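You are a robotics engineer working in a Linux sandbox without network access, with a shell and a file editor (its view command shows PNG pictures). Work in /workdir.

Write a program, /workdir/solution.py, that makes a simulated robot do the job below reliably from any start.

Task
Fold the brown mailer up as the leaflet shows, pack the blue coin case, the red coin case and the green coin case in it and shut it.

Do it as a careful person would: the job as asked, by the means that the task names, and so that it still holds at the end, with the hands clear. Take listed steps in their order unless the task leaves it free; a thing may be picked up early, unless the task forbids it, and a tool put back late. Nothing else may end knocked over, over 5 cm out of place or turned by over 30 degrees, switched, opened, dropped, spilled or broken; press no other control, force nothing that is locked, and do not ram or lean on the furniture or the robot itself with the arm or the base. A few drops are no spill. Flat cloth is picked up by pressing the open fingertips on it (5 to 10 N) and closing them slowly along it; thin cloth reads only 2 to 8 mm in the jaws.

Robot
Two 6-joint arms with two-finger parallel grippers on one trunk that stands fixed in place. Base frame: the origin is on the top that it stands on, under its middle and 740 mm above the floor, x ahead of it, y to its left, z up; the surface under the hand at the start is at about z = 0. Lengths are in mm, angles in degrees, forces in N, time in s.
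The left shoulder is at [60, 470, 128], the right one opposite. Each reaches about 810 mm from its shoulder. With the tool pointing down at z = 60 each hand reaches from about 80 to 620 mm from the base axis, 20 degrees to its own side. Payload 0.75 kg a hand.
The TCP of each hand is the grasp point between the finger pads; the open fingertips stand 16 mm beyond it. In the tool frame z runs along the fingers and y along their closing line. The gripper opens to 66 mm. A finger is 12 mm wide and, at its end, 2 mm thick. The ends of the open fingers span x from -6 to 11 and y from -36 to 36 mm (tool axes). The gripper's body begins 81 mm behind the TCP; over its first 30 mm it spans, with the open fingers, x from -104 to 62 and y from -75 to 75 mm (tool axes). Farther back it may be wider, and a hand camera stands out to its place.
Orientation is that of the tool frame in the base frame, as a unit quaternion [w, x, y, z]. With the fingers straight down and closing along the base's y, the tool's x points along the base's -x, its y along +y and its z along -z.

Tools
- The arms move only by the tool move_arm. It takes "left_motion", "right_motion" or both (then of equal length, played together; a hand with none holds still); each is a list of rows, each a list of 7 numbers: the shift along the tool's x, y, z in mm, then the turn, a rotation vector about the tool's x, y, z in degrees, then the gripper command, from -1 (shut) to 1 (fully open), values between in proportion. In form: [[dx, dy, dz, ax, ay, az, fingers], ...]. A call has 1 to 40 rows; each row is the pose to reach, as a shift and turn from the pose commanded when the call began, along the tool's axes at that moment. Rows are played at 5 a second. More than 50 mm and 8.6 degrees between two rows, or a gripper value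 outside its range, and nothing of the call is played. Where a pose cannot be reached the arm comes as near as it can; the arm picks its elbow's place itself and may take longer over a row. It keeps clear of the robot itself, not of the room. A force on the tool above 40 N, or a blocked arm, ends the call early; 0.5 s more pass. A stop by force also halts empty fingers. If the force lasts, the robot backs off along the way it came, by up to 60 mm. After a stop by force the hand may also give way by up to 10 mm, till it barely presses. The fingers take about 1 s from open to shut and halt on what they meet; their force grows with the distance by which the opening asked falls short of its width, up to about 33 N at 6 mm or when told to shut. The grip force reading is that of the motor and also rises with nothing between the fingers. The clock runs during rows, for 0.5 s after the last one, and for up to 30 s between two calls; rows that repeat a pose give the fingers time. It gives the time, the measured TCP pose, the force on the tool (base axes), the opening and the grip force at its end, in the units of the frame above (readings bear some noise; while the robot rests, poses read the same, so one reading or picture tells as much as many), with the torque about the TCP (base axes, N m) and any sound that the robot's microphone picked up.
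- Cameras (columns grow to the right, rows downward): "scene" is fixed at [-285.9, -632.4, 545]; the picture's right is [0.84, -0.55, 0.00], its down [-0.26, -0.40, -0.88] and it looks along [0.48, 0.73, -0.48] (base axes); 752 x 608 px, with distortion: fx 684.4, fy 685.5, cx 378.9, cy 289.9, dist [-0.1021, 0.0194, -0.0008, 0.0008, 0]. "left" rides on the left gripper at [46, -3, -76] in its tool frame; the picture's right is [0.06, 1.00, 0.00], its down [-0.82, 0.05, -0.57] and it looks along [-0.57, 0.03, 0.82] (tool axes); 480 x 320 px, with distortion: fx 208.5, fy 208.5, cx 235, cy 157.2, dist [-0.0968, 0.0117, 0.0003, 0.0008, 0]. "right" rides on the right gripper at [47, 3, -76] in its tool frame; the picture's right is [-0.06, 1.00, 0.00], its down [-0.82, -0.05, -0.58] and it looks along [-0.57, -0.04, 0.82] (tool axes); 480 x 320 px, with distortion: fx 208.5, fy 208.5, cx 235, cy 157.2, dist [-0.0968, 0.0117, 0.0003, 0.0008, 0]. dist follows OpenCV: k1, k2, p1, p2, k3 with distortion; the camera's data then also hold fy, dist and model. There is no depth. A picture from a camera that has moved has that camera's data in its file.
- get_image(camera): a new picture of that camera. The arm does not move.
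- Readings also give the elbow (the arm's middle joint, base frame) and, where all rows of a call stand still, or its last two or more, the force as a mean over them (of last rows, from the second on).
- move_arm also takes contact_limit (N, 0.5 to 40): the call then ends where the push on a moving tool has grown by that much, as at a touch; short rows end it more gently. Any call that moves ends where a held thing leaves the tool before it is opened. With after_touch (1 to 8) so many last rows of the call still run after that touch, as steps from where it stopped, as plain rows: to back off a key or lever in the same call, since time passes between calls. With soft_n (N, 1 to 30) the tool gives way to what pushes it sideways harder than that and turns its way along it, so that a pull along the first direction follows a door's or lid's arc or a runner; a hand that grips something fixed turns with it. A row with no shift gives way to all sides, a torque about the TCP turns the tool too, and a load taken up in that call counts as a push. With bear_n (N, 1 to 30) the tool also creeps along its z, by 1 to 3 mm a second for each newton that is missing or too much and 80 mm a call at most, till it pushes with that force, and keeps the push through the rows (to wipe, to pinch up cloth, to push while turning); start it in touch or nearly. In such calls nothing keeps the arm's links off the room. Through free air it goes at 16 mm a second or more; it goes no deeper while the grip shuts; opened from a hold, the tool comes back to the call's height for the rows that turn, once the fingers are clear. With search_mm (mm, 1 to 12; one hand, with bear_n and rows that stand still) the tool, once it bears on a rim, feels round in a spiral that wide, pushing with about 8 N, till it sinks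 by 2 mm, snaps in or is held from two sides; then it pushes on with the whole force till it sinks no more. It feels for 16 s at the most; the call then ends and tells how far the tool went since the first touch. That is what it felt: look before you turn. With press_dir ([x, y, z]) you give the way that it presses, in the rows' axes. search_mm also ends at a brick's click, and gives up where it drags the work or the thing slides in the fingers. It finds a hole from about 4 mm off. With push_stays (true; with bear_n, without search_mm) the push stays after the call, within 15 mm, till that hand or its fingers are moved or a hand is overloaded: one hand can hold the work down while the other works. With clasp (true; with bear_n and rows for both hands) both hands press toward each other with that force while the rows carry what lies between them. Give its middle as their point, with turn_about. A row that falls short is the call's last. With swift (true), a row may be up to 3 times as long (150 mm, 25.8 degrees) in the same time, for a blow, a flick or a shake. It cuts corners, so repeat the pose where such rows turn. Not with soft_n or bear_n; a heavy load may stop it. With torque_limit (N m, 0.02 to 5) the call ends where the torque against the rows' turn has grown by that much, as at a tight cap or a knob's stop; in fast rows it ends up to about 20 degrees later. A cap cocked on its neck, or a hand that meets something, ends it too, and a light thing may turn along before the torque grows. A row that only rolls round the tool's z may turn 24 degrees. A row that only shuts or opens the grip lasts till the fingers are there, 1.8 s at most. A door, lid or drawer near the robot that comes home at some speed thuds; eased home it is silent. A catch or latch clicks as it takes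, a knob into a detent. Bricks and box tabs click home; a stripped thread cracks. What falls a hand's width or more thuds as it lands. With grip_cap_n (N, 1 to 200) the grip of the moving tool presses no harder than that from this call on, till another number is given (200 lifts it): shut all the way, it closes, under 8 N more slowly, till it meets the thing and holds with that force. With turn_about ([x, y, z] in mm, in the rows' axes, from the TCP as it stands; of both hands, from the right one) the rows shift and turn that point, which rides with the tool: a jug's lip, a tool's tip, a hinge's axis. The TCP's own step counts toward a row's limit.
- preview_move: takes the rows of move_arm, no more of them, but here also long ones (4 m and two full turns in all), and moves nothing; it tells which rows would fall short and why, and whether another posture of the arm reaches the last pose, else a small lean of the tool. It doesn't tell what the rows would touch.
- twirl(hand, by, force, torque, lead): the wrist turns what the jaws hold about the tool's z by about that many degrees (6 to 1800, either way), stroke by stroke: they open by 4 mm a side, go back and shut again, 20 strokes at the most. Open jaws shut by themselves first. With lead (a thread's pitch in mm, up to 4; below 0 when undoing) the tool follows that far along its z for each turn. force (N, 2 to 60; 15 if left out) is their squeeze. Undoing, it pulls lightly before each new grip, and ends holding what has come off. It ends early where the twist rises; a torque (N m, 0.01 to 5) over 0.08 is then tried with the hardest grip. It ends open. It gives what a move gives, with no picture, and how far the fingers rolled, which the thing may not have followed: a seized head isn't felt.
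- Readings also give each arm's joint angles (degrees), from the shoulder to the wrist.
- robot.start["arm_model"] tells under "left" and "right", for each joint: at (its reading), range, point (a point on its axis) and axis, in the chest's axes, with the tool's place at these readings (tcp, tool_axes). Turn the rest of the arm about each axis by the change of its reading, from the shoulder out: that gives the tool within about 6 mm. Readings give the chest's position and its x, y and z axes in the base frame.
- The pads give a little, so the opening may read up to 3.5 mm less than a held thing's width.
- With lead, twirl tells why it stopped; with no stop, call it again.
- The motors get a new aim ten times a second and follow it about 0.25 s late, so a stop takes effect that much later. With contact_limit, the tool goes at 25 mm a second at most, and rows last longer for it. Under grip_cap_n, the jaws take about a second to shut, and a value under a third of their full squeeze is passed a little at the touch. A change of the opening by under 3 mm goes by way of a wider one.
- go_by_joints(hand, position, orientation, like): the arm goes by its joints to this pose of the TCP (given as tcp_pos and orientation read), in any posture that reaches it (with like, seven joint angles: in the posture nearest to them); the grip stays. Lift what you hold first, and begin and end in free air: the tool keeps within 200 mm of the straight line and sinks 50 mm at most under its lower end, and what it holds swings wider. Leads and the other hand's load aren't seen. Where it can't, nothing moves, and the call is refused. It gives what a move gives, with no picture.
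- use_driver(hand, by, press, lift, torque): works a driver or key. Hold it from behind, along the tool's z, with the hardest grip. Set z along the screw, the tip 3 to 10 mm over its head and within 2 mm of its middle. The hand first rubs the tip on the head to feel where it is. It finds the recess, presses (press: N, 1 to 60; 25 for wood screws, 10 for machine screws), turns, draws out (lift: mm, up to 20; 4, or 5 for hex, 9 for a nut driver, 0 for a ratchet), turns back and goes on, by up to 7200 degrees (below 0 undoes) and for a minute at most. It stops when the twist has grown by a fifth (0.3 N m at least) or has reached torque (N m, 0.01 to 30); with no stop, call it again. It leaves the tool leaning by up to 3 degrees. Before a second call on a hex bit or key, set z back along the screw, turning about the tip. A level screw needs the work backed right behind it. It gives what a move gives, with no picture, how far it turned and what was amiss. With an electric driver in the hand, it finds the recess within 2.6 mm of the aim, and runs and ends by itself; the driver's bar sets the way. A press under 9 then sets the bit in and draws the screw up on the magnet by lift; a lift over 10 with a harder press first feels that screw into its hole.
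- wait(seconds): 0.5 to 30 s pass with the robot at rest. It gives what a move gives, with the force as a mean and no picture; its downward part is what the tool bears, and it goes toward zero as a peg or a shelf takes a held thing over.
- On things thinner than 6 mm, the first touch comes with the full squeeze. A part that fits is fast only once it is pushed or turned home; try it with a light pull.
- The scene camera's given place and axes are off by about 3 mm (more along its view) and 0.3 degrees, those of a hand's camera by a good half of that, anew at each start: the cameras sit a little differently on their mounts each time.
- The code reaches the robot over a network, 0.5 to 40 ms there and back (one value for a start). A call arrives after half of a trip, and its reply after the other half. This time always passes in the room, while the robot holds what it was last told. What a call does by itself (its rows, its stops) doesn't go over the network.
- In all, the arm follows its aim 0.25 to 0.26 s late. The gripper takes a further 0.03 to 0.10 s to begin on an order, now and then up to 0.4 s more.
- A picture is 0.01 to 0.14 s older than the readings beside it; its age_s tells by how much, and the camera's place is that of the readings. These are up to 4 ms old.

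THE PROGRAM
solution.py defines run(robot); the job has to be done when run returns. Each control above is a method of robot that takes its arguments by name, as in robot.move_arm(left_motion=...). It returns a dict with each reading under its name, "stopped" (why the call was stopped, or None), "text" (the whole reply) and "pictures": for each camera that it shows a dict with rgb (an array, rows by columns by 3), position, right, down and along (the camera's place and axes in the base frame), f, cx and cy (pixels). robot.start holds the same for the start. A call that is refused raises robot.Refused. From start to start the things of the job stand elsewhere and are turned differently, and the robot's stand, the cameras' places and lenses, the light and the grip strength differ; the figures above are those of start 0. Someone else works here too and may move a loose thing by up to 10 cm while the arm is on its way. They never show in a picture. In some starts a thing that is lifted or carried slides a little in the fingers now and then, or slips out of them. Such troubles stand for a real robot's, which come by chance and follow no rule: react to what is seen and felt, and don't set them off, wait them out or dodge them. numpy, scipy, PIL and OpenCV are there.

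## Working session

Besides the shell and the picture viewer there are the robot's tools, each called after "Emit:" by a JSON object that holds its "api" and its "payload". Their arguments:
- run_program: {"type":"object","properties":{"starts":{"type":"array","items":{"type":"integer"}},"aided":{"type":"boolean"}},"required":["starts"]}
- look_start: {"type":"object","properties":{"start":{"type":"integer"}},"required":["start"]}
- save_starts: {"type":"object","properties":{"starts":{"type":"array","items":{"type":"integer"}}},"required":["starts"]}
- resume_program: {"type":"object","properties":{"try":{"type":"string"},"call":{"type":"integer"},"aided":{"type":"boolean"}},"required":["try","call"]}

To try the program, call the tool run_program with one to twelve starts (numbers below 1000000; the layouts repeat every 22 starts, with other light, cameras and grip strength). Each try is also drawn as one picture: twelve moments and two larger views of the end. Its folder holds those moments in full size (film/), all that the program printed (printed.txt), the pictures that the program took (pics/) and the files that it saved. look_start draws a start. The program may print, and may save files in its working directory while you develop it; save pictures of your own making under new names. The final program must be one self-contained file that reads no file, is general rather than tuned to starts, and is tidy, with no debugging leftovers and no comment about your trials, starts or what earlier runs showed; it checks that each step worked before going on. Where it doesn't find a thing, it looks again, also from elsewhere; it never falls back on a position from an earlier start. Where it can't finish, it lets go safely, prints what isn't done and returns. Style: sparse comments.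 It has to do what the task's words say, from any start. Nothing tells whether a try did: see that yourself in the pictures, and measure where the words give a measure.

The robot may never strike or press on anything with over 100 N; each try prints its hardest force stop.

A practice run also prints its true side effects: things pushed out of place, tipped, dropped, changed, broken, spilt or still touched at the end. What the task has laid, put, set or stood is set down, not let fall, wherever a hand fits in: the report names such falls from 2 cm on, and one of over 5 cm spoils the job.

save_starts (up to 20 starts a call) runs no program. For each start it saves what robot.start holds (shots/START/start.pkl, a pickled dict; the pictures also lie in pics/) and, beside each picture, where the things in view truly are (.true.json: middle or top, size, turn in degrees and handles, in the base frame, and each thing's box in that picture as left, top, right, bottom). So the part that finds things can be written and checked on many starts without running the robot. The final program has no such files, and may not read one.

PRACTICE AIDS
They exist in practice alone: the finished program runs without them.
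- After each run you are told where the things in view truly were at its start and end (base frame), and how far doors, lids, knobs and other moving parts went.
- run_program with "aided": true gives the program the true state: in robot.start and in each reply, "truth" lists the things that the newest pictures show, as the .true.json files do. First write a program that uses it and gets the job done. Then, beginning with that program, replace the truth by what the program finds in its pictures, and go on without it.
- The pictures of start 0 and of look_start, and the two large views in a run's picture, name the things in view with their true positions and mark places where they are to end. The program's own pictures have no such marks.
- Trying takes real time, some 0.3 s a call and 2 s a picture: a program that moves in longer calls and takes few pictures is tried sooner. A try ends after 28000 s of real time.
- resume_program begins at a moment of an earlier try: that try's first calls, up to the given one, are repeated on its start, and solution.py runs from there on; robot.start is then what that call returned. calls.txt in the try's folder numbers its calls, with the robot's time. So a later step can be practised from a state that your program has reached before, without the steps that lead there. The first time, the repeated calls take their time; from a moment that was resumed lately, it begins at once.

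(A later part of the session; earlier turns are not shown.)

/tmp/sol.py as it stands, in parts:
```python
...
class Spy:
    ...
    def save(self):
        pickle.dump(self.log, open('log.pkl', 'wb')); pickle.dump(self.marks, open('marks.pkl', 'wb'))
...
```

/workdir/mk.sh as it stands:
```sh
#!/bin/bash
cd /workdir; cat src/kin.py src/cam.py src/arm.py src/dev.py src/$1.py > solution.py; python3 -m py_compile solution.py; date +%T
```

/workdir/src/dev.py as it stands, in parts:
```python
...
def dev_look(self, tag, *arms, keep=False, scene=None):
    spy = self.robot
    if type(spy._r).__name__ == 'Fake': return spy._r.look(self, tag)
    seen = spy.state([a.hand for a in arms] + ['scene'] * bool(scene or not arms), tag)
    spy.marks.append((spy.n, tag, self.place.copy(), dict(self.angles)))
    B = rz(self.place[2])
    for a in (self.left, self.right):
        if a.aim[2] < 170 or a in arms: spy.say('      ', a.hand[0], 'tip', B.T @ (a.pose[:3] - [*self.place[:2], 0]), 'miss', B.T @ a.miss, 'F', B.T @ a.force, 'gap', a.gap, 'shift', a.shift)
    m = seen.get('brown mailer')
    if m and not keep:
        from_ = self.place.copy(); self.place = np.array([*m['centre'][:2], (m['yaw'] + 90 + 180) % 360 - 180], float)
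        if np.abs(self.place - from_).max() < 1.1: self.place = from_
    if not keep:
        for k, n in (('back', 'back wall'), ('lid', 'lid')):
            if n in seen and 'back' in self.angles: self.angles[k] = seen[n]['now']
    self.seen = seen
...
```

```bash
cd /workdir && cat mk.py last.sh all.sh fake.py mont.py src/kin.py; ls runs | tail -5; ls runs/042_start7 | head -30; ls start0 start0/pics
```

```text
#!/usr/bin/env python3
"""mk.py [snap=RUN/STEP[:AS]] [until=STEP] [out=FILE]"""
import sys,pickle,py_compile,time
a=dict(x.split('=') for x in sys.argv[1:])
parts=a.get('parts','kin,cam,box,arm,job,dev').split(',')
src=''.join(open(f'/workdir/src/{p}.py').read() for p in parts)
S=None
if 'snap' in a:
    run,step=a['snap'].split('/'); step,_,name=step.partition(':')
    import glob; d=glob.glob(f'/workdir/runs/{run}*')[0]
    S=pickle.load(open(f'{d}/snap_{step}.pkl','rb')); S=(name or S[0],S[1],S[2]); print('resume',d.split('/')[-1],'call',S[1])
src+=f'\nSNAP = {S!r}\nUNTIL = {a.get("until")!r}\n'
out=a.get('out','/workdir/solution.py'); open(out,'w').write(src); py_compile.compile(out,doraise=True); print(time.strftime('%T'))
#!/bin/bash
cd /workdir; R=$(ls -dt runs/*/ | head -1); ln -sfn /workdir/$R last; date +%T; echo $R; cut -c1-260 last/notes.txt | tail -${1:-80}
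#!/bin/bash
# all.sh N [pattern]: notes of the last N runs
cd /workdir; date +%T; for R in $(ls -d runs/*/ | sort | tail -$1); do echo "### $R"; grep -E "${2:-.}" $R/notes.txt | cut -c1-${3:-220}; done; ln -sfn /workdir/$R last
"""Runs the job against a kinematic stand-in and reports the least clearances."""
import sys,pickle,subprocess,os
import des3, numpy as np
from des3 import clear
subprocess.run(['python3','/workdir/mk.py','out=/tmp/sol.py']+[a for a in sys.argv[1:] if a.startswith(('until','parts','snap'))],check=True,stdout=subprocess.DEVNULL)
opt=dict(a.split('=') for a in sys.argv[1:])
G={}; exec(open('/tmp/sol.py').read(),G)
class Fake:
    fake=1
    class Refused(Exception): pass
    def __init__(s,n):
        s.start=pickle.load(open(f'/workdir/shots/{n}/start.pkl','rb')); s.r=dict(s.start); s.t=0; s.job=None
        import json,glob
        for f in glob.glob(f'/workdir/shots/{n}/**/*.true.json',recursive=True):
            d=json.load(open(f)); d=d if isinstance(d,list) else d.get('things',d)
            for t in d:
                if t['name']=='brown mailer': s.place0=np.array([*t['centre'][:2],(t['yaw']+270)%360-180],float)
        s.frames=[]
    def look(s,job,tag):
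        if tag=='start': job.place=s.place0.copy()
        if tag.startswith('drawn'): job.place[0]=22
        if tag.startswith('dragged'): job.place[:2]+=[job.table_edge-26-job.at(-112,job.hook,0,0)[0],205+max(job.place[2],0)-job.place[1]]
        s.frames.append(des3.scene(job.angles,[des3.H(s.local(job,a.aim)) for a in (job.left,job.right)]))
    def local(s,job,x):
        B=G['rz'](job.place[2]); return [*(B.T@(x[:3]-[*job.place[:2],0])),x[3]-job.place[2],*(B[:2,:2].T@x[4:6]),x[6]]
    def wait(s,seconds): s.t+=seconds; return dict(s.r,t=s.t,text='',stopped=None)
    def go_by_joints(s,hand,**kw):
        s.t+=2; p,R=np.array(kw['position']),G['q2R'](kw['orientation']); s.r[hand+'_tcp_pos']=p.tolist(); s.r[hand+'_orientation']=kw['orientation']; s.r[hand+'_joint angles']=kw['like']
        return dict(s.r,t=s.t,text='',stopped=None)
    def move_arm(s,**kw):
        job=s.job
        if 'snap' in opt and not s.t: s.r=dict(job.rig.last)
        for a in (job.left,job.right):
            if a.hand+'_motion' not in kw: continue
            s.t+=(len(kw[a.hand+'_motion'])*.2+.5)/sum(k.endswith('motion') for k in kw)
            p,R=G['fk'](a.hand,a.q_aim); z=a.aim[2]
            s.r[a.hand+'_tcp_pos']=p.tolist(); s.r[a.hand+'_orientation']=G['R2q'](R); s.r[a.hand+'_joint angles']=np.insert(a.q_aim,2,0).tolist()
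            s.r[a.hand+'_ft_force']=[0,0,3-a.aim[9] if a.aim[9] else 3+(9 if any(f.function=='touch' and z<f.frame.f_locals['z'] for f in inspect.stack()) else 0)]; s.r[a.hand+'_finger_gap']=max(a.aim[6],getattr(s,'gap',0))
        return dict(s.r,t=s.t,text='',stopped=None)
fk=Fake(int(opt.get('start',7))); lim=float(opt.get('lim',12))
init=G['Job'].__init__
def init2(self,robot): init(self,robot); fk.job=self
G['Job'].__init__=init2
play=G['Rig'].play
import inspect
def play2(self,rows,**kw):
    job=fk.job; n=max(map(len,rows.values())); worst={}; F=des3.fold(job.angles)
    for i in range(n if not any(f.function in ('drag','shift_box') for f in inspect.stack()) else 0):
        hands={a.hand:fk.local(job,(rows[a][min(i,len(rows[a])-1)] if a in rows else a.aim)) for a in (job.left,job.right)}
        for k,v in clear(job.angles,hands,job.place[:2],job.place[2],F=F).items():
            if k[0] in 'LR' and not any(a.hand[0].upper()==k[0] for a in rows): continue
            if '/' in k and k[0] in 'LR' and not kw.get('swift') and k.split('/')[1][0] in 'f': continue
            if v<worst.get(k,(lim,))[0]: worst[k]=(v,i)
    if worst:
        fr=[f for f in inspect.stack()[1:] if 'self' in f.frame.f_locals and f.frame.f_locals['self'] is job]
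        print(f'  t={fk.t:.0f}','<'.join(f.function for f in fr),'swift' if kw.get('swift') else '',f'n={n}',' '.join(f'{k}={v:.0f}@{i}' for k,(v,i) in sorted(worst.items(),key=lambda t:t[1])[:6]))
    return play(self,rows,**kw)
G['Rig'].play=play2
miss=G['Arm'].miss.fget
def miss2(self):
    f=inspect.stack()[1]
    return f.frame.f_locals['out']*9 if f.function=='pry' else miss(self)
G['Arm'].miss=property(miss2)
os.makedirs('/tmp/fk',exist_ok=True); os.chdir('/tmp/fk'); G['run'](fk); print(''.join(l for l in open('notes.txt') if 'slide' not in l)[-1500:])
import sys
from PIL import Image, ImageDraw
# mont.py out cols scale rot files...
out,cols,sc,rot=sys.argv[1],int(sys.argv[2]),float(sys.argv[3]),int(sys.argv[4])
fs=sys.argv[5:]
ims=[]
for f in fs:
    im=Image.open(f).convert('RGB')
    if rot and 'scene' not in f: im=im.rotate(rot,expand=True)
    im=im.resize((int(im.width*sc),int(im.height*sc)),Image.LANCZOS)
    ImageDraw.Draw(im).text((3,3),f.split('/')[-1],fill=(0,255,255))
    ims.append(im)
w=max(i.width for i in ims);h=max(i.height for i in ims)
W=Image.new('RGB',(w*cols,h*((len(ims)+cols-1)//cols)))
for k,i in enumerate(ims): W.paste(i,((k%cols)*w,(k//cols)*h))
W.save(out)
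import numpy as np
from scipy.spatial.transform import Rotation as Rot

def rot(axis, deg):
    axis = np.asarray(axis, float)
    return Rot.from_rotvec(axis / np.linalg.norm(axis) * np.radians(deg)).as_matrix()
def rx(d):
    c, s = np.cos(np.radians(d)), np.sin(np.radians(d))
    return np.array([[1, 0, 0], [0, c, -s], [0, s, c]])
def ry(d):
    c, s = np.cos(np.radians(d)), np.sin(np.radians(d))
    return np.array([[c, 0, s], [0, 1, 0], [-s, 0, c]])
def rz(d):
    c, s = np.cos(np.radians(d)), np.sin(np.radians(d))
    return np.array([[c, -s, 0], [s, c, 0], [0, 0, 1]])
def q2R(q): return Rot.from_quat([q[1], q[2], q[3], q[0]]).as_matrix()
def R2q(R):
    q = Rot.from_matrix(R).as_quat()
    return [float(q[3]), float(q[0]), float(q[1]), float(q[2])]
def rvec(R): return Rot.from_matrix(R).as_rotvec(degrees=True)
def vec2R(v): return Rot.from_rotvec(v, degrees=True).as_matrix()
DOWN = np.diag([-1., 1, -1])

SHOULDER = {'left': np.array([60., 470., 128.]), 'right': np.array([60., -470., 128.])}
SIDE = {'left': 1, 'right': -1}
UPPER, FORE, HAND, CRANK = 305.94, 300.0, 199.7, 11.31
LIMITS = np.array([[-175, 175], [-104, 70], [2, 178], [-175, 175], [-105, 126], [-175, 175]], float)

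def chain(hand, q):
    """Points on the six joint axes, the axes, and the tool's pose."""
    s = SIDE[hand]
    A = rz(-s * q[0])
    p0 = SHOULDER[hand]
    elbow = p0 + A @ ry(q[1] + CRANK)[:, 2] * UPPER
    B = A @ ry(q[1] + q[2])
    wrist = elbow + B[:, 2] * FORE
    C = B @ rz(-s * q[3])
    D = C @ ry(q[4])
    R = D @ rz(-s * q[5])
    p = wrist + D[:, 2] * HAND
    axes = np.array([[0, 0, -s], A[:, 1], A[:, 1], -s * B[:, 2], C[:, 1], -s * D[:, 2]])
    return np.array([p0, p0, elbow, wrist, wrist, wrist]), axes, p, R

def fk(hand, q): return chain(hand, q)[2:]

def jacobian(hand, q):
    pts, axes, p, _ = chain(hand, q)
    return np.vstack([np.cross(axes, p - pts).T, axes.T])

def ik(hand, p, R, like=None):
    s = SIDE[hand]
    w = np.asarray(p) - R[:, 2] * HAND - SHOULDER[hand]
    az = np.degrees(np.arctan2(w[1], w[0]))
    d = np.linalg.norm(w)
    if d > UPPER + FORE - 1: return None
    polar = np.degrees(np.arctan2(np.hypot(w[0], w[1]), w[2]))
    a = np.degrees(np.arccos(np.clip((UPPER ** 2 + d * d - FORE ** 2) / (2 * UPPER * d), -1, 1)))
    b = np.degrees(np.arccos(np.clip((FORE ** 2 + d * d - UPPER ** 2) / (2 * FORE * d), -1, 1)))
    q1 = polar - a - CRANK
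    q2 = polar + b - q1
    M = (rz(az) @ ry(q1 + q2)).T @ R
    pitch = np.degrees(np.arccos(np.clip(M[2, 2], -1, 1)))
    r1 = np.degrees(np.arctan2(M[1, 2], M[0, 2]))
    r2 = np.degrees(np.arctan2(M[2, 1], -M[2, 0]))
    wrap = lambda x: (x + 180) % 360 - 180
    qs = [np.array([-s * az, q1, q2, -s * r1, pitch, -s * r2]),
          np.array([-s * az, q1, q2, wrap(-s * r1 + 180), -pitch, wrap(-s * r2 + 180)])]
    return qs[0] if like is None else min(qs, key=lambda q: np.abs(q - like).sum())

def joints(reading, hand): return np.array(reading[hand + '_joint angles'])[[0, 1, 3, 4, 5, 6]]
038_start7
039_start7
040_start7
041_start7
042_start7
calls.txt
film
film.png
log.pkl
marks.pkl
notes.txt
pics
printed.txt
snap_end.pkl
snap_press_back.pkl
snap_right_ears.pkl
snap_right_hold.pkl
snap_right_wall.pkl
solution.py
start0:
pics

start0/pics:
000_left.json
000_left.png
000_right.json
000_right.png
000_scene.json
000_scene.png
```

```bash
cd /workdir && cat runs/042_start7/notes.txt | cut -c1-230 | tail -120; nproc; free -g
```

```text
== press_back 111 118.4
[116] behind t=123.9 [57.0, 187.0, 2.0] -69.0 0 back=78.4 Lback ear=-1.1 lid=9.1 Rback ear=-1.1 Rfront ear=-6.2 tuck=1.5
       l tip [115.1 -14.7  89.6] miss [0.1 0.3 1.9] F [ 0.7 -2.4  2.9] gap 0.0 shift [ 0.   0.  -3.1]
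       r tip [  -7.7 -149.4    0.8] miss [-2.7  0.6 -2.2] F [ 2.8  7.4 15.1] gap 0.1 shift [ 2.   0.  -7.1]
[120] back held t=134.2 [57.0, 187.0, 2.0] -69.0 0 back=147.3 front=79.7 lid=11.6 Rback ear=-26.2 Rfront ear=-6.2 tuck=1.4
       l tip [-24.2 -15.6  45.1] miss [ 1.2 -0.6  5.2] F [ 6.2  9.8 13.7] gap 0.0 shift [ 0.   0.  -3.1]
       r tip [  -5.3 -148.7    0.7] miss [-2.8  0.2 -2.3] F [ 2.6  5.2 15.3] gap 0.1 shift [ 2.   0.  -7.1]
[124] back free t=139.0 [57.0, 186.0, 2.0] -69.0 0 back=87.6 front=79.6 lid=9.8 Rback ear=-10.2 Rfront ear=-6.2 tuck=1.4
       l tip [129.2 -14.7 235.5] miss [-0.8  0.3  0.5] F [ 0.6  0.2 -4.2] gap 0.0 shift [ 0.   0.  -3.1]
       r tip [  -5.3 -148.7    0.8] miss [-2.9  0.1 -2.2] F [ 3.   4.3 14.4] gap 0.1 shift [ 2.   0.  -7.1]
== right_hold 126 141.4
[128] begin t=141.4 [58.0, 184.0, 2.0] -69.0 0 back=87.1 front=79.6 lid=9.7 Rback ear=-10.2 Rfront ear=-6.2 tuck=1.4
       r tip [   7.8 -189.6   59.2] miss [-2.2  0.4 -0.8] F [ 4.2  5.8 -4.6] gap 0.1 shift [ 2.   0.  -7.1]
[136] pinched t=155.7 [62.0, 187.0, 2.0] -69.0 0 back=85.7 front=87.3 Lback ear=-10.2 Lfront ear=-6.2 lid=9.4 Rfront ear=-6.2
       l tip [-57.1  53.9  30.3] miss [-0.6 -0.1  0.3] F [-7.8 -2.2 -0.4] gap 1.9 shift [ 0.   0.  -3.1]
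       r tip [ 220.5 -226.   110.7] miss [ 1.3 -0.5  0.7] F [-6.1 -2.6  0.5] gap 0.1 shift [ 2.   0.  -7.1]
[138] shifted to [152. 193.  39.] t=158.2 [156.0, 196.0, 2.0] -51.0 0 back=85.0 front=87.6 Lback ear=-10.2 Lfront ear=-6.2 lid=9.4
       l tip [-56.2  53.3  29.7] miss [ 0.3 -0.7 -0.3] F [4.5 4.  0.7] gap 1.9 shift [ 0.   0.  -3.1]
       r tip [  61.3 -230.9  110.5] miss [ 1.3 -0.9  0.5] F [-4.5 -0.1  0. ] gap 0.1 shift [ 2.   0.  -7.1]
== right_ears 139 158.9
[141] before back ear t=160.4 [156.0, 196.0, 2.0] -51.0 0 front=87.4 Lback ear=-10.2 Lfront ear=-6.2 Rback ear=-10.2
       l tip [-56.3  52.9  29.4] miss [ 0.2 -1.1 -0.6] F [4.  3.3 5.1] gap 1.9 shift [ 0.   0.  -3.1]
       r tip [  81.2 -170.7   19.8] miss [-1.6  1.3 -2.8] F [-12.4  -2.7   1.4] gap 0.1 shift [ 2.   0.  -7.1]
[143] back ear 90 t=163.6 [156.0, 197.0, 2.0] -50.0 0 back=84.3 front=87.6 Lfront ear=-6.2 Rback ear=85.6 Rfront ear=-6.2
       l tip [-61.9  53.5  29.6] miss [-0.4 -0.7 -0.4] F [0.8 1.3 5.1] gap 1.9 shift [ 0.   0.  -3.1]
       r tip [ 19.2 -98.1  25. ] miss [ 0.5 -1.8 -0.8] F [ 9.7  4.6 -3.8] gap 0.1 shift [ 2.   0.  -7.1]
[146] back ear held t=169.3 [156.0, 197.0, 2.0] -50.0 0 back=72.4 front=87.5 Lfront ear=-6.2 lid=9.3 Rback ear=146.2 Rfront ear=-6.2
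       l tip [-62.   53.4  29.6] miss [-0.5 -0.8 -0.4] F [0.7 2.5 6.4] gap 1.9 shift [ 0.   0.  -3.1]
       r tip [ 38.8 -55.4  24.9] miss [ 0.1  0.2 -0. ] F [-8.9 -9.  -0.2] gap 0.1 shift [ 2.   0.  -7.1]
[149] back ear free t=173.1 [156.0, 197.0, 2.0] -50.0 0 front=87.5 Lback ear=-10.2 Lfront ear=-6.2 Rback ear=83.0 Rfront ear=-6.2
       l tip [-62.1  53.3  29.6] miss [-0.6 -0.9 -0.4] F [1.8 4.  5.7] gap 1.9 shift [ 0.   0.  -3.1]
       r tip [ -13.6 -138.6   27. ] miss [-0.  -0.7 -0.5] F [ 9.   4.1 -3.2] gap 0.1 shift [ 2.   0.  -7.1]
[152] shifted t=176.0 [147.0, 175.0, 2.0] -41.0 0 front=86.6 Lback ear=-10.2 Lfront ear=-6.2 Rback ear=82.9 Rfront ear=-6.2
       l tip [-58.6  55.5  29.9] miss [ 2.9  1.3 -0.1] F [7.7 5.  8. ] gap 1.9 shift [ 0.   0.  -3.1]
       r tip [  -5.  -163.8   81.2] miss [-0.  -0.3  1.2] F [ 0.2  0.5 -5.1] gap 29.8 shift [ 2.   0.  -7.1]
[153] lean t=176.0 [147.0, 175.0, 2.0] -41.0 0 front=86.6 Lback ear=-10.2 Lfront ear=-6.2 Rback ear=82.9 Rfront ear=-6.2
       l tip [-62.3  53.7  29.9] miss [ 2.9  1.3 -0.1] F [7.7 5.  8. ] gap 1.9 shift [ 0.   0.  -3.1]
       r tip [  -8.6 -165.7   81.2] miss [-0.  -0.3  1.2] F [ 0.2  0.5 -5.1] gap 29.8 shift [ 2.   0.  -7.1]
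[156] ear pinched t=180.6 [147.0, 174.0, 2.0] -41.0 0 back=72.7 front=86.5 Lfront ear=-6.2 Rback ear=88.7 Rfront ear=-6.2
       l tip [-63.1  52.9  29.7] miss [ 2.1  0.6 -0.3] F [5.7 1.5 5.8] gap 1.9 shift [ 0.   0.  -3.1]
       r tip [ 24.9 -87.7  30.2] miss [1.1 3.3 1.1] F [-9.5 -3.5  0.1] gap 1.9 shift [ 2.   0.  -7.1]
[158] ear down t=181.3 [147.0, 172.0, 2.0] -42.0 0 back=74.8 front=86.8 Lfront ear=-6.2 Rback ear=88.6 Rfront ear=-6.2
       l tip [-63.1  52.6  29.7] miss [ 2.1  0.3 -0.3] F [4.6 0.5 4.6] gap 2.0 shift [ 0.   0.  -3.1]
       r tip [ 22.2 -88.9  29. ] miss [0.1 2.1 2.1] F [11.9  7.6 -0.1] gap 1.9 shift [ 2.   0.  -7.1]
[162] back righted t=184.0 [147.0, 172.0, 2.0] -41.0 0 front=86.8 Lfront ear=-6.2 lid=9.0 Rback ear=83.0 Rfront ear=-6.2
       l tip [-63.6  52.6  29.7] miss [ 1.6  0.3 -0.3] F [4.2 2.  7.6] gap 1.9 shift [ 0.   0.  -3.1]
       r tip [ -7.  -93.2  73.5] miss [-0.9  0.5 -1.1] F [11.1  6.2 -1.2] gap 30.2 shift [ 2.   0.  -7.1]
[164] before front ear t=186.4 [147.0, 172.0, 2.0] -41.0 0 back=74.9 front=86.6 Lback ear=-10.2 Lfront ear=-6.2 Rfront ear=-6.2
       l tip [-61.6  54.7  29.6] miss [ 1.3  0.4 -0.4] F [4.3 1.3 8.3] gap 1.9 shift [ 0.   0.  -3.1]
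       r tip [ -82.8 -172.    27.7] miss [-0.1 -0.1 -1.3] F [10.   1.8 -2.5] gap 0.0 shift [ 2.   0.  -7.1]
[166] front ear 90 t=189.1 [147.0, 173.0, 2.0] -41.0 0 front=86.7 Lback ear=-10.2 Lfront ear=-6.2 Rback ear=82.9 Rfront ear=85.9
       l tip [-61.8  54.7  29.6] miss [ 1.1  0.4 -0.4] F [4.2 1.8 9. ] gap 1.9 shift [ 0.   0.  -3.1]
       r tip [-17.9 -97.3  31. ] miss [ 0.6 -1.  -0.3] F [-9.1 -4.1  0.7] gap 0.0 shift [ 2.   0.  -7.1]
[169] front ear held t=194.2 [147.0, 173.0, 2.0] -41.0 0 back=74.9 front=86.5 Lback ear=-10.2 Lfront ear=-6.2 Rback ear=82.9 Rfront ear=165.2
       l tip [-62.2  54.6  29.6] miss [ 0.7  0.3 -0.4] F [3.8 1.2 8. ] gap 1.9 shift [ 0.   0.  -3.1]
       r tip [-36.2 -57.   31.5] miss [ 2.4 -1.4  0.9] F [-9.2 -4.8 -0.7] gap 0.0 shift [ 2.   0.  -7.1]
[172] front ear free t=197.4 [146.0, 173.0, 2.0] -41.0 0 front=86.5 Lback ear=-10.2 Lfront ear=-6.1 Rback ear=82.9 Rfront ear=94.4
       l tip [-62.2  54.4  29.6] miss [ 0.7  0.1 -0.4] F [2.7 2.6 8.7] gap 1.9 shift [ 0.   0.  -3.1]
       r tip [  12.9 -138.    33.1] miss [-1.  -0.1  0.6] F [-11.1  -0.8   0.3] gap 0.0 shift [ 2.   0.  -7.1]
== right_wall 172 197.4
[174] before flap t=199.2 [146.0, 173.0, 2.0] -41.0 0 back=74.9 front=86.5 Lback ear=-10.2 Lfront ear=-6.1 Rback ear=82.9
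       l tip [-62.3  54.3  29.6] miss [ 0.6  0.1 -0.4] F [2.7 2.5 8.5] gap 1.9 shift [ 0.   0.  -3.1]
       r tip [   9.7 -213.3   63.6] miss [-0.6  0.2  2. ] F [-12.8  -0.    0.4] gap 59.7 shift [ 2.   0.  -7.1]
[177] lifted t=201.6 [146.0, 175.0, 13.0] -41.0 5 back=75.0 front=86.5 Lback ear=-9.7 Lfront ear=-6.1 Louter=3.7 Ltop=1.0 Rback ear=82.9
       l tip [-60.9  59.2  36.2] miss [ 2.   1.9 -0.4] F [-6.8 -1.6 -2.4] gap 1.9 shift [ 0.   0.  -3.1]
       r tip [   9.1 -214.2   26.4] miss [-1.1 -0.7  1.9] F [3.7 0.7 3.3] gap 59.7 shift [ 2.   0.  -7.1]
[180] hooked t=204.1 [145.0, 176.0, 2.0] -40.0 0 back=75.0 front=87.0 Lback ear=-9.6 Lfront ear=-6.1 Louter=0.9 Ltop=1.0 Rback ear=82.9 Rfront ear=94.4 Rinner=4.9 Router=10.5 Rtop=5.6
       l tip [-61.2  57.   29.6] miss [ 1.7  2.7 -0.4] F [6.5 7.1 9.7] gap 1.9 shift [ 0.   0.  -3.1]
       r tip [   9.3 -182.5   24.4] miss [-0.9 -1.  -0.2] F [-11.4  -2.6   1.9] gap 60.1 shift [ 2.   0.  -7.1]
[183] flap up t=207.2 [145.0, 175.0, 2.0] -40.0 0 front=86.8 Lback ear=-9.6 Lfront ear=-6.1 Louter=0.9 Ltop=1.0 lid=9.0 Rback ear=87.3 Rinner=6.3 Router=83.3 Rtop=7.1
       l tip [-62.9  53.6  29.8] miss [ 0.9  2.3 -0.2] F [5.5 4.8 7.1] gap 1.9 shift [ 0.   0.  -3.1]
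       r tip [ -8.1 -84.5 111.7] miss [-1.7 -1.7 -0.6] F [-11.4  -5.4  -0.2] gap 29.9 shift [ 2.   0.  -7.1]
[185] rolled t=209.4 [145.0, 175.0, 2.0] -40.0 0 back=75.5 front=86.8 Lfront ear=-6.1 Louter=0.9 Ltop=1.0 lid=9.0 Rback ear=97.5 Rinner=14.0 Router=90.6 Rtop=61.1
       l tip [-62.9  53.5  29.8] miss [ 0.8  2.2 -0.2] F [5.1 6.1 7. ] gap 1.9 shift [ 0.   0.  -3.1]
       r tip [ -7.6 -40.9  82.5] miss [-0.3 -1.3  2. ] F [10.   3.6  1.8] gap 28.6 shift [ 2.   0.  -7.1]
[187] astride t=212.3 [145.0, 174.0, 2.0] -40.0 0 back=76.2 front=86.9 Lfront ear=-6.1 Louter=0.9 Ltop=1.0 lid=9.0 Rback ear=86.7 Rinner=12.1 Router=80.8 Rtop=75.8
       l tip [-63.2  53.2  29.8] miss [ 0.6  1.9 -0.2] F [3.9 4.5 6.9] gap 1.9 shift [ 0.   0.  -3.1]
       r tip [-11.5 -79.9  70.7] miss [-1.5  0.1 -0.1] F [11.   7.6  2.4] gap 59.8 shift [ 2.   0.  -7.1]
[189] half down t=214.0 [145.0, 174.0, 2.0] -40.0 0 back=76.9 front=87.0 Lfront ear=-6.1 Louter=0.9 Ltop=1.0 lid=8.9 Rback ear=88.8 Rinner=73.0 Router=87.5 Rtop=60.1
       l tip [-63.2  52.7  29.6] miss [ 0.5  1.5 -0.4] F [4.3 3.4 6.3] gap 1.9 shift [ 0.   0.  -3.1]
       r tip [-10.3 -77.7  37.1] miss [-0.3  1.7  2.8] F [-11.2  -6.    1.3] gap 41.3 shift [ 2.   0.  -7.1]
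[191] down t=215.9 [146.0, 174.0, 2.0] -40.0 0 back=77.4 front=87.0 Lback ear=-9.6 Lfront ear=-6.1 Louter=0.8 Ltop=1.0 Rback ear=89.3 Rinner=111.7 Router=89.4 Rtop=51.2
       l tip [-63.1  52.2  29.6] miss [ 0.6  0.9 -0.4] F [3.8 3.2 5.9] gap 1.9 shift [ 0.   0.  -3.1]
       r tip [ -9.8 -84.   35. ] miss [ 0.2  6.9 13.7] F [ 1.8  4.4 12.7] gap 15.0 shift [ 2.   0.  -7.1]
[193] squeezed t=216.6 [146.0, 174.0, 2.0] -40.0 0 back=77.8 front=87.0 Lback ear=-9.6 Lfront ear=-6.1 Louter=0.8 Ltop=1.0 Rback ear=89.4 Rinner=112.4 Router=89.5 Rtop=50.9
       l tip [-63.2  52.1  29.6] miss [ 0.5  0.8 -0.4] F [2.8 2.9 7.3] gap 1.9 shift [ 0.   0.  -3.1]
       r tip [ -9.8 -84.1  34.8] miss [ 0.2  5.8 13.8] F [-14.8  -5.    7.9] gap 15.1 shift [ 2.   0.  -7.1]
[195] pressed t=217.3 [146.0, 174.0, 2.0] -40.0 0 back=78.1 front=87.0 Lback ear=-9.6 Lfront ear=-6.1 Louter=0.8 Ltop=1.0 Rback ear=89.4 Rinner=112.6 Router=89.5 Rtop=50.8
       l tip [-63.2  52.1  29.6] miss [ 0.5  0.8 -0.4] F [3.1 2.7 7.1] gap 1.9 shift [ 0.   0.  -3.1]
       r tip [ -9.8 -84.1  34.8] miss [ 0.2  5.8 13.8] F [-8.4 -2.  15.3] gap 15.1 shift [ 2.   0.  -7.1]
[197] opened t=218.9 [146.0, 174.0, 2.0] -40.0 0 back=78.5 front=86.9 Lback ear=-9.6 Lfront ear=-6.1 Louter=0.8 Ltop=1.0 Rback ear=89.2 Rinner=100.4 Router=88.8 Rtop=53.7
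       l tip [-63.3  52.   29.6] miss [ 0.5  0.8 -0.4] F [3.1 3.  7. ] gap 1.9 shift [ 0.   0.  -3.1]
       r tip [ -9.4 -88.2  24.9] miss [0.6 1.7 3.9] F [-6.1 -2.2  1.7] gap 44.1 shift [ 2.   0.  -7.1]
[200] side free t=220.2 [146.0, 172.0, 2.0] -41.0 0 front=87.4 Lback ear=-9.6 Lfront ear=-6.1 Louter=0.8 Ltop=1.0 lid=8.9 Rback ear=83.0 Rinner=60.5 Router=49.9 Rtop=38.7
       l tip [-63.4  51.7  29.8] miss [ 0.3  0.4 -0.2] F [3.4 2.7 6.2] gap 1.9 shift [ 0.   0.  -3.1]
       r tip [-22.6 -89.7  87.1] miss [0.9 0.2 2.5] F [ 4.   3.  -2.3] gap 43.9 shift [ 2.   0.  -7.1]
== end 200 220.2
2
               total        used        free      shared  buff/cache   available
Mem:               3           0           3           0           0           3
Swap:              0           0           0
```

```bash
cd /workdir && python3 - <<'E'
import re
s=open('src/dev.py').read()
s=s.replace("""    if not keep:
        for k, n in (('back', 'back wall'), ('lid', 'lid')):""","""    if not keep or 'ear held' in tag or 'ear down' in tag:
        for k, n in (('back', 'back wall'), ('lid', 'lid')):""")
open('src/dev.py','w').write(s)
E
python3 fake.py snap=042/right_ears lim=10 | tail -30; ./mk.py snap=042/right_ears
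```

```text
  t=2 ear<right_ears  n=13 R:wingR/rail=6@11
  t=5 ear<right_ears  n=8 R:front earR/rail=9@6 R:front earR/g1=9@2 R:lid/cam=10@7
  t=10 ear<right_ears  n=10 R:wingR/rail=6@9 R:front earR/g1=9@5 R:front earR/rail=9@0
  t=28 ear<right_ears  n=5 R:wingR/rail=0@3 R:lid/rail=9@4 R:front earR/g1=9@3 R:tuck/rail=10@4
  t=32 ear<right_ears  n=6 R:wingR/rail=-0@0 R:front earR/g1=9@0
  t=34 ear<right_ears swift n=4 R:front earR/f1=7@0
== right_ears 139 0.0
== right_wall 158 35.099999999999994
== end 172 56.5

resume 042_start7 call 139
01:33:24
```

Emit:
{"api": "resume_program", "payload": {"try": "042_start7", "call": 139, "aided": true}}

```text
start 7: the program ran to its end; ended at 221 s after 61 calls; force stops 0; side effects: sale mailer front is still touched; picture: runs/043_start7/film.png
truly, at the start (base frame, mm): brown mailer middle [127.0, 150.0, 2.0], turned -85.0 degrees; blue coin case middle [214.0, -195.0, 12.0], turned 118.0 degrees; brown mailer inside top [131.0, 151.0, 3.0], turned -85.0 degrees; red coin case middle [137.0, -232.0, 12.0], turned 110.0 degrees; green coin case middle [60.0, -268.0, 12.0], turned 121.0 degrees; brown mailer right lid wing middle [305.0, 63.0, 2.0], turned to -0.0 degrees (shut 90.0, open 0.0); brown mailer right back ear middle [221.0, 44.0, 2.0], turned to -0.0 degrees (shut 90.0, open 0.0); brown tray middle [460.0, -230.0, 15.0], turned -90.0 degrees; brown mailer right wall top middle [142.0, -4.0, 2.0], turned to -0.0 degrees (shut 90.0, open 0.0); brown mailer right outer wall middle [139.0, 28.0, 2.0], turned to 0.0 degrees (shut 90.0, open 0.0); brown mailer right inner wall middle [145.0, -35.0, 2.0], turned to -0.0 degrees (shut 90.0, open 0.0); brown mailer lid middle [294.0, 166.0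, 2.0], turned to 0.4 degrees (shut 90.0, open 0.0); brown mailer back wall middle [212.0, 158.0, 2.0], turned to 0.2 degrees (shut 90.0, open 0.0); red cloth middle [432.0, 130.0, 10.0], its own corners [[385.0, 322.0, 1.0], [374.0, -63.0, 1.0], [503.0, -63.0, 1.0], [478.0, 325.0, 2.0]], 41% lying open; brown mailer tuck flap middle [373.0, 173.0, 3.0], turned to 0.1 degrees (shut 90.0, open 0.0); grey goods tray middle [137.0, -232.0, 6.0], turned 115.0 degrees
truly, at the end (base frame, mm): brown mailer middle [146.0, 172.0, 2.0], turned -41.0 degrees; blue coin case middle [214.0, -195.0, 12.0], turned 118.0 degrees; brown mailer inside top [149.0, 175.0, 3.0], turned -41.0 degrees; red coin case middle [137.0, -232.0, 12.0], turned 110.0 degrees; green coin case middle [60.0, -268.0, 12.0], turned 121.0 degrees; brown mailer right inner wall middle [227.0, 101.0, 70.0], turned to 46.3 degrees (shut 90.0, open 0.0); brown mailer left front ear middle [21.0, 202.0, 29.0], turned to -6.1 degrees (shut 90.0, open 0.0); brown mailer front wall middle [109.0, 129.0, 30.0], turned to 87.2 degrees (shut 90.0, open 0.0); brown mailer right wall top middle [244.0, 86.0, 50.0], turned to 45.8 degrees (shut 90.0, open 0.0); brown mailer right lid wing middle [262.0, 148.0, 114.0], turned to 0.0 degrees (shut 90.0, open 0.0); brown mailer left outer wall middle [53.0, 252.0, 2.0], turned to 0.8 degrees (shut 90.0, open 0.0); brown mailer left wall top middle [29.0, 273.0, 2.0], turned to 0.8 degrees (shut 90.0, open 0.0); brown mailer lid middle [184.0, 216.0, 113.0], turned to 8.9 degrees (shut 90.0, open 0.0); brown mailer left back ear middle [101.0, 294.0, 29.0], turned to -10.2 degrees (shut 90.0, open 0.0); brown mailer back wall middle [184.0, 216.0, 31.0], turned to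 84.2 degrees (shut 90.0, open 0.0); brown mailer left inner wall middle [5.0, 294.0, 4.0], turned to 0.5 degrees (shut 90.0, open 0.0)
truly, parts that move: brown mailer right lid wing turns from 90 (shut) to 0 (open) degrees: -0 at the start, -0 to 0.3 on the way, 0 at the end; brown mailer right back ear turns from 90 (shut) to 0 (open) degrees: -0 at the start, -26.2 to 146 on the way, 83.2 at the end; brown mailer right wall top turns from 90 (shut) to 0 (open) degrees: -0 at the start, -0 to 83.6 on the way, 45.8 at the end; brown mailer right outer wall turns from 90 (shut) to 0 (open) degrees: 0 at the start, -0.1 to 90.6 on the way, 50 at the end; brown mailer right inner wall turns from 90 (shut) to 0 (open) degrees: -0 at the start, -0 to 90.8 on the way, 46.3 at the end; brown mailer lid turns from 90 (shut) to 0 (open) degrees: 0.4 at the start, 0.4 to 22 on the way, 8.9 at the end; brown mailer back wall turns from 90 (shut) to 0 (open) degrees: 0.2 at the start, 0.2 to 147.3 on the way, 84.2 at the end; brown mailer tuck flap turns from 90 (shut) to 0 (open) degrees: 0.1 at the start, 0.1 to 1.5 on the way, 1.4 at the end
```

```bash
cd /workdir && ./last.sh 100 | grep -v "l tip"
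```

```text
01:38:26
runs/043_start7/
== right_ears 139 158.9
[141] before back ear t=160.4 [156.0, 196.0, 2.0] -51.0 0 front=87.4 Lback ear=-10.2 Lfront ear=-6.2 Rback ear=-10.2
       r tip [  81.4 -169.8   20. ] miss [-1.4  2.1 -2.6] F [-11.8  -3.6   1.5] gap 0.1 shift [ 2.   0.  -7.1]
[143] back ear 90 t=163.8 [156.0, 197.0, 2.0] -50.0 0 back=84.4 front=87.7 Lfront ear=-6.2 Rback ear=86.0 Rfront ear=-6.2
       r tip [ 18.4 -97.8  25. ] miss [-0.3 -1.5 -0.9] F [10.   4.3 -2.9] gap 0.1 shift [ 2.   0.  -7.1]
[146] back ear held t=169.4 [156.0, 197.0, 2.0] -50.0 0 back=72.7 front=87.6 Lfront ear=-6.2 lid=9.3 Rback ear=146.0 Rfront ear=-6.2
       r tip [ 38.7 -55.9  24.8] miss [-0.  -0.2 -0.1] F [-7.5 -8.   0.8] gap 0.1 shift [ 2.   0.  -7.1]
[149] back ear free t=173.5 [156.0, 197.0, 2.0] -50.0 0 front=87.5 Lback ear=-10.2 Lfront ear=-6.2 Rback ear=83.2 Rfront ear=-6.2
       r tip [  -5.8 -139.1   42.8] miss [-0.8 -1.1 -1.1] F [ 8.5  3.2 -3.3] gap 0.1 shift [ 2.   0.  -7.1]
[152] shifted t=176.3 [147.0, 175.0, 2.0] -41.0 0 front=86.6 Lback ear=-10.2 Lfront ear=-6.2 Rback ear=83.2 Rfront ear=-6.2
       r tip [  -5.1 -163.6   81.2] miss [-0.1 -0.2  1.2] F [-0.2  0.6 -5.1] gap 29.9 shift [ 2.   0.  -7.1]
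[153] lean t=176.3 [147.0, 175.0, 2.0] -41.0 0 front=86.6 Lback ear=-10.2 Lfront ear=-6.2 Rback ear=83.2 Rfront ear=-6.2
       r tip [  -8.8 -165.5   81.2] miss [-0.1 -0.2  1.2] F [-0.2  0.6 -5.1] gap 29.9 shift [ 2.   0.  -7.1]
[156] ear pinched t=180.9 [147.0, 173.0, 2.0] -41.0 0 back=72.7 front=86.3 Lfront ear=-6.2 Rback ear=89.2 Rfront ear=-6.2
       r tip [ 31.5 -87.7  36.4] miss [-0.3  3.2  0.3] F [-8.9 -1.4 -0.7] gap 2.2 shift [ 2.   0.  -7.1]
[158] ear down t=182.0 [147.0, 172.0, 2.0] -42.0 0 back=83.5 front=86.6 Lfront ear=-6.2 Rback ear=88.9 Rfront ear=-6.2
       r tip [ 22.5 -89.1  31.5] miss [0.4 1.8 4.6] F [12.1  6.4  0.9] gap 1.4 shift [ 2.   0.  -7.1]
[162] back righted t=184.8 [147.0, 172.0, 2.0] -42.0 0 front=86.6 Lfront ear=-6.2 lid=9.0 Rback ear=83.2 Rfront ear=-6.2
       r tip [ -6.4 -92.8  74.3] miss [-0.3  0.9 -0.3] F [10.   5.7 -1.6] gap 30.2 shift [ 2.   0.  -7.1]
[164] before front ear t=187.2 [147.0, 172.0, 2.0] -41.0 0 back=83.6 front=86.6 Lback ear=-10.2 Lfront ear=-6.2 Rfront ear=-6.2
       r tip [ -83.1 -172.1   28. ] miss [-0.5 -0.2 -1. ] F [ 9.1  1.2 -1.5] gap 0.0 shift [ 2.   0.  -7.1]
[166] front ear 90 t=190.0 [147.0, 173.0, 2.0] -41.0 0 front=86.6 Lback ear=-10.2 Lfront ear=-6.2 Rback ear=83.2 Rfront ear=88.4
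       r tip [-16.1 -96.9  31.9] miss [ 2.4 -0.6  0.5] F [-4.2 -3.9  0.5] gap 0.0 shift [ 2.   0.  -7.1]
[169] front ear held t=195.0 [147.0, 172.0, 2.0] -41.0 0 back=83.6 front=86.5 Lback ear=-10.2 Lfront ear=-6.2 Rback ear=83.2 Rfront ear=165.6
       r tip [-36.5 -56.5  32.3] miss [ 2.  -0.8  1.7] F [-9.6 -4.2 -0.2] gap 0.0 shift [ 2.   0.  -7.1]
[172] front ear free t=198.1 [147.0, 172.0, 2.0] -41.0 0 front=86.5 Lback ear=-10.2 Lfront ear=-6.1 Rback ear=83.2 Rfront ear=95.0
       r tip [  13.1 -137.6   33. ] miss [-0.7  0.3  0.6] F [-10.   -1.2  -0.2] gap 0.0 shift [ 2.   0.  -7.1]
== right_wall 172 198.1
[174] before flap t=199.8 [146.0, 172.0, 2.0] -41.0 0 back=83.6 front=86.5 Lback ear=-10.2 Lfront ear=-6.1
       r tip [  10.1 -213.3   64.4] miss [-0.2  0.2  2.8] F [-12.5  -0.6   0.9] gap 59.6 shift [ 2.   0.  -7.1]
[177] lifted t=202.3 [146.0, 175.0, 12.0] -41.0 5 back=83.4 front=86.4 Lback ear=-10.2 Lfront ear=-6.1 Louter=3.9 Ltop=0.8
       r tip [   9.2 -214.4   26.4] miss [-1.  -0.9  1.9] F [ 1.7 -0.2  2.7] gap 59.6 shift [ 2.   0.  -7.1]
[180] hooked t=204.7 [145.0, 177.0, 2.0] -40.0 0 back=83.2 front=86.6 Lback ear=-10.2 Lfront ear=-6.1 Louter=0.9 Ltop=0.8 Rback ear=83.2 Rfront ear=95.0 Rinner=5.2 Router=9.7 Rtop=5.7
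       r tip [  12.1 -183.9   25.3] miss [ 1.8 -2.4  0.7] F [-4.7 -2.4  1. ] gap 60.0 shift [ 2.   0.  -7.1]
[183] flap up t=207.9 [145.0, 175.0, 2.0] -40.0 0 front=86.8 Lback ear=-10.2 Lfront ear=-6.1 Louter=0.9 Ltop=0.8 lid=9.0 Rback ear=88.3 Rinner=6.3 Router=83.7 Rtop=7.2
       r tip [ -7.6 -84.4 113.2] miss [-1.2 -1.6  1. ] F [-11.7  -5.   -1.5] gap 29.5 shift [ 2.   0.  -7.1]
[185] rolled t=210.5 [145.0, 175.0, 2.0] -40.0 0 back=82.6 front=86.8 Lfront ear=-6.1 Louter=0.9 Ltop=0.8 lid=8.9 Rback ear=91.5 Rinner=12.6 Router=90.6 Rtop=60.5
       r tip [ -8.  -40.5  83.6] miss [-0.7 -1.   3.1] F [9.  3.5 1.8] gap 28.0 shift [ 2.   0.  -7.1]
[187] astride t=213.5 [145.0, 175.0, 2.0] -40.0 0 back=82.6 front=86.8 Lfront ear=-6.1 Louter=0.9 Ltop=0.8 lid=8.9 Rback ear=88.1 Rinner=9.4 Router=83.1 Rtop=76.4
       r tip [-11.6 -79.4  69.7] miss [-1.6  0.6 -1.1] F [12.1  8.2  1.9] gap 59.7 shift [ 2.   0.  -7.1]
[189] half down t=215.2 [145.0, 174.0, 2.0] -40.0 0 back=83.9 front=87.0 Lfront ear=-6.1 Louter=0.9 Ltop=0.8 lid=8.9 Rback ear=89.0 Rinner=50.8 Router=87.1 Rtop=82.4
       r tip [-10.3 -78.   36.1] miss [-0.3  1.4  1.8] F [-12.5  -6.    0.5] gap 42.2 shift [ 2.   0.  -7.1]
[191] down t=217.2 [146.0, 173.0, 2.0] -40.0 0 back=84.2 front=87.1 Lback ear=-10.2 Lfront ear=-6.1 Louter=0.8 Ltop=0.8 Rback ear=89.3 Rinner=82.8 Router=88.8 Rtop=83.6
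       r tip [-10.4 -84.   29.6] miss [-0.4  6.9  8.3] F [4.4 3.5 7.8] gap 15.3 shift [ 2.   0.  -7.1]
[193] squeezed t=217.9 [146.0, 173.0, 2.0] -40.0 0 back=84.2 front=87.2 Lback ear=-10.2 Lfront ear=-6.1 Louter=0.8 Ltop=0.8 Rback ear=89.6 Rinner=90.1 Router=90.1 Rtop=77.7
       r tip [-11.  -83.9  29.7] miss [-1.   6.   8.7] F [-9.  -1.8  7.8] gap 14.4 shift [ 2.   0.  -7.1]
[195] pressed t=218.6 [146.0, 173.0, 2.0] -40.0 0 back=84.2 front=87.1 Lback ear=-10.2 Lfront ear=-6.1 Louter=0.8 Ltop=0.8 Rback ear=89.8 Rinner=90.8 Router=90.3 Rtop=77.1
       r tip [-11.  -83.8  29.6] miss [-1.   6.1  8.6] F [-7.6 -0.8 14.5] gap 14.3 shift [ 2.   0.  -7.1]
[197] opened t=219.9 [146.0, 173.0, 2.0] -40.0 0 back=84.2 front=87.1 Lback ear=-10.2 Lfront ear=-6.1 Louter=0.8 Ltop=0.8 Rback ear=89.2 Rinner=80.8 Router=88.3 Rtop=78.5
       r tip [-11.9 -88.7  16.8] miss [-1.9  1.2 -4.2] F [-10.8  -4.1  -1. ] gap 44.5 shift [ 2.   0.  -7.1]
[200] side free t=221.4 [146.0, 172.0, 2.0] -41.0 0 front=87.2 Lback ear=-10.2 Lfront ear=-6.1 Louter=0.8 Ltop=0.8 lid=8.9 Rback ear=83.2 Rinner=46.3 Router=50.0 Rtop=45.8
       r tip [-22.9 -89.3  86.9] miss [0.6 0.6 2.3] F [ 3.9  2.  -2. ] gap 44.4 shift [ 2.   0.  -7.1]
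== end 200 221.4
```

```bash
cd /workdir && ls last/pics | tail -14; python3 mont.py v/a.png 2 1.6 0 $(ls last/pics/*right.png | tail -6 | head -4)
```

```text
219_right.json
219_right.png
221_right.json
221_right.png
223_right.json
223_right.png
225_right.json
225_right.png
228_right.json
228_right.png
230_right.json
230_right.png
231_left.json
231_left.png
```

View /workdir/v/a.png

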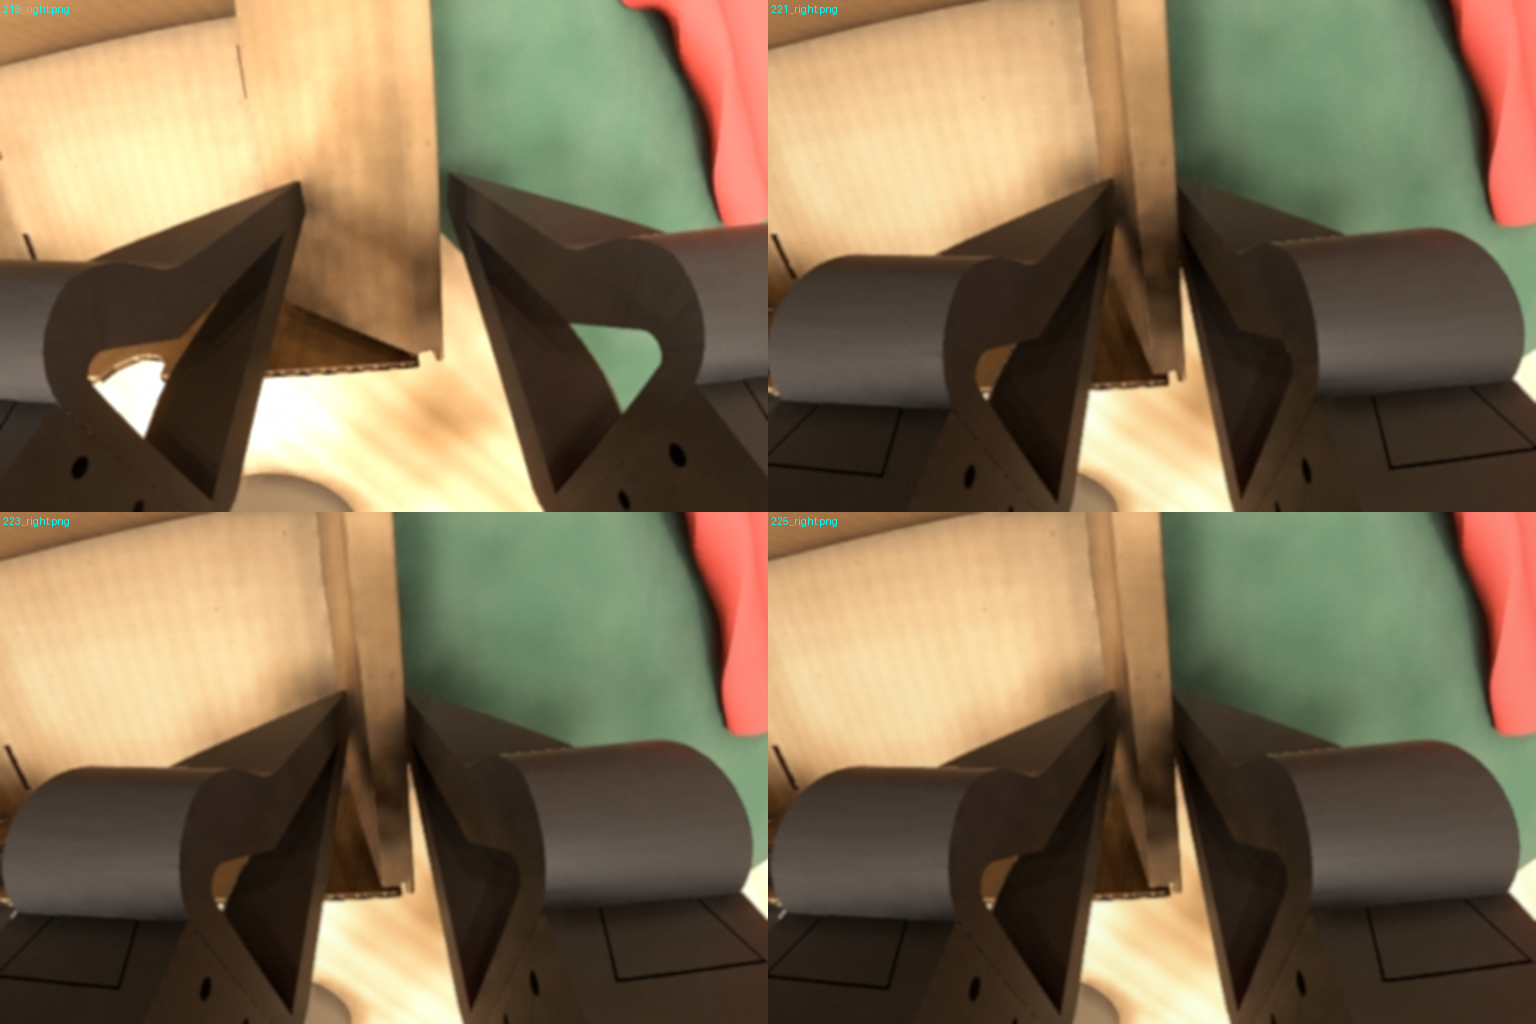

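```bash
cd /workdir && cat zoom.py; python3 - <<'E'
from PIL import Image
import numpy as np
ims=[]
for n in (217,219,223,228):
    im=Image.open(f'last/pics/{n}_right.png').convert('RGB').crop((100,0,290,150)).resize((760,600),Image.BICUBIC)
    ims.append(im)
W=Image.new('RGB',(1520,1200))
for k,i in enumerate(ims): W.paste(i,((k%2)*760,(k//2)*600))
W.save('v/a.png')
E
python3 - <<'E'
import pickle
L=pickle.load(open('/workdir/last/log.pkl','rb'))
for name,kw,r in L[-12:]:
    if name=='get_image':
        print(r['t'])
        for t in r['truth']:
            if 'right' in t['name'] and ('inner' in t['name'] or 'top' in t['name']): print('  ',t)
E
```

```text
import sys,cv2,numpy as np
out,cols,sc,x0,y0,x1,y1=sys.argv[1],int(sys.argv[2]),float(sys.argv[3]),*map(int,sys.argv[4:8])
T=[]
for f in sys.argv[8:]:
    im=cv2.imread(f)
    if 'scene' not in f: im=im[::-1,::-1]
    im=cv2.resize(im[y0:y1,x0:x1],None,fx=sc,fy=sc,interpolation=cv2.INTER_CUBIC); im=np.ascontiguousarray(im)
    cv2.putText(im,f.split('/')[-1],(3,14),0,.45,(255,255,0),1); T.append(im)
while len(T)%cols: T.append(T[0]*0)
cv2.imwrite(out,np.vstack([np.hstack(T[i:i+cols]) for i in range(0,len(T),cols)]))Traceback (most recent call last):
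  File "<stdin>", line 5, in <module>
KeyError: 't'
```

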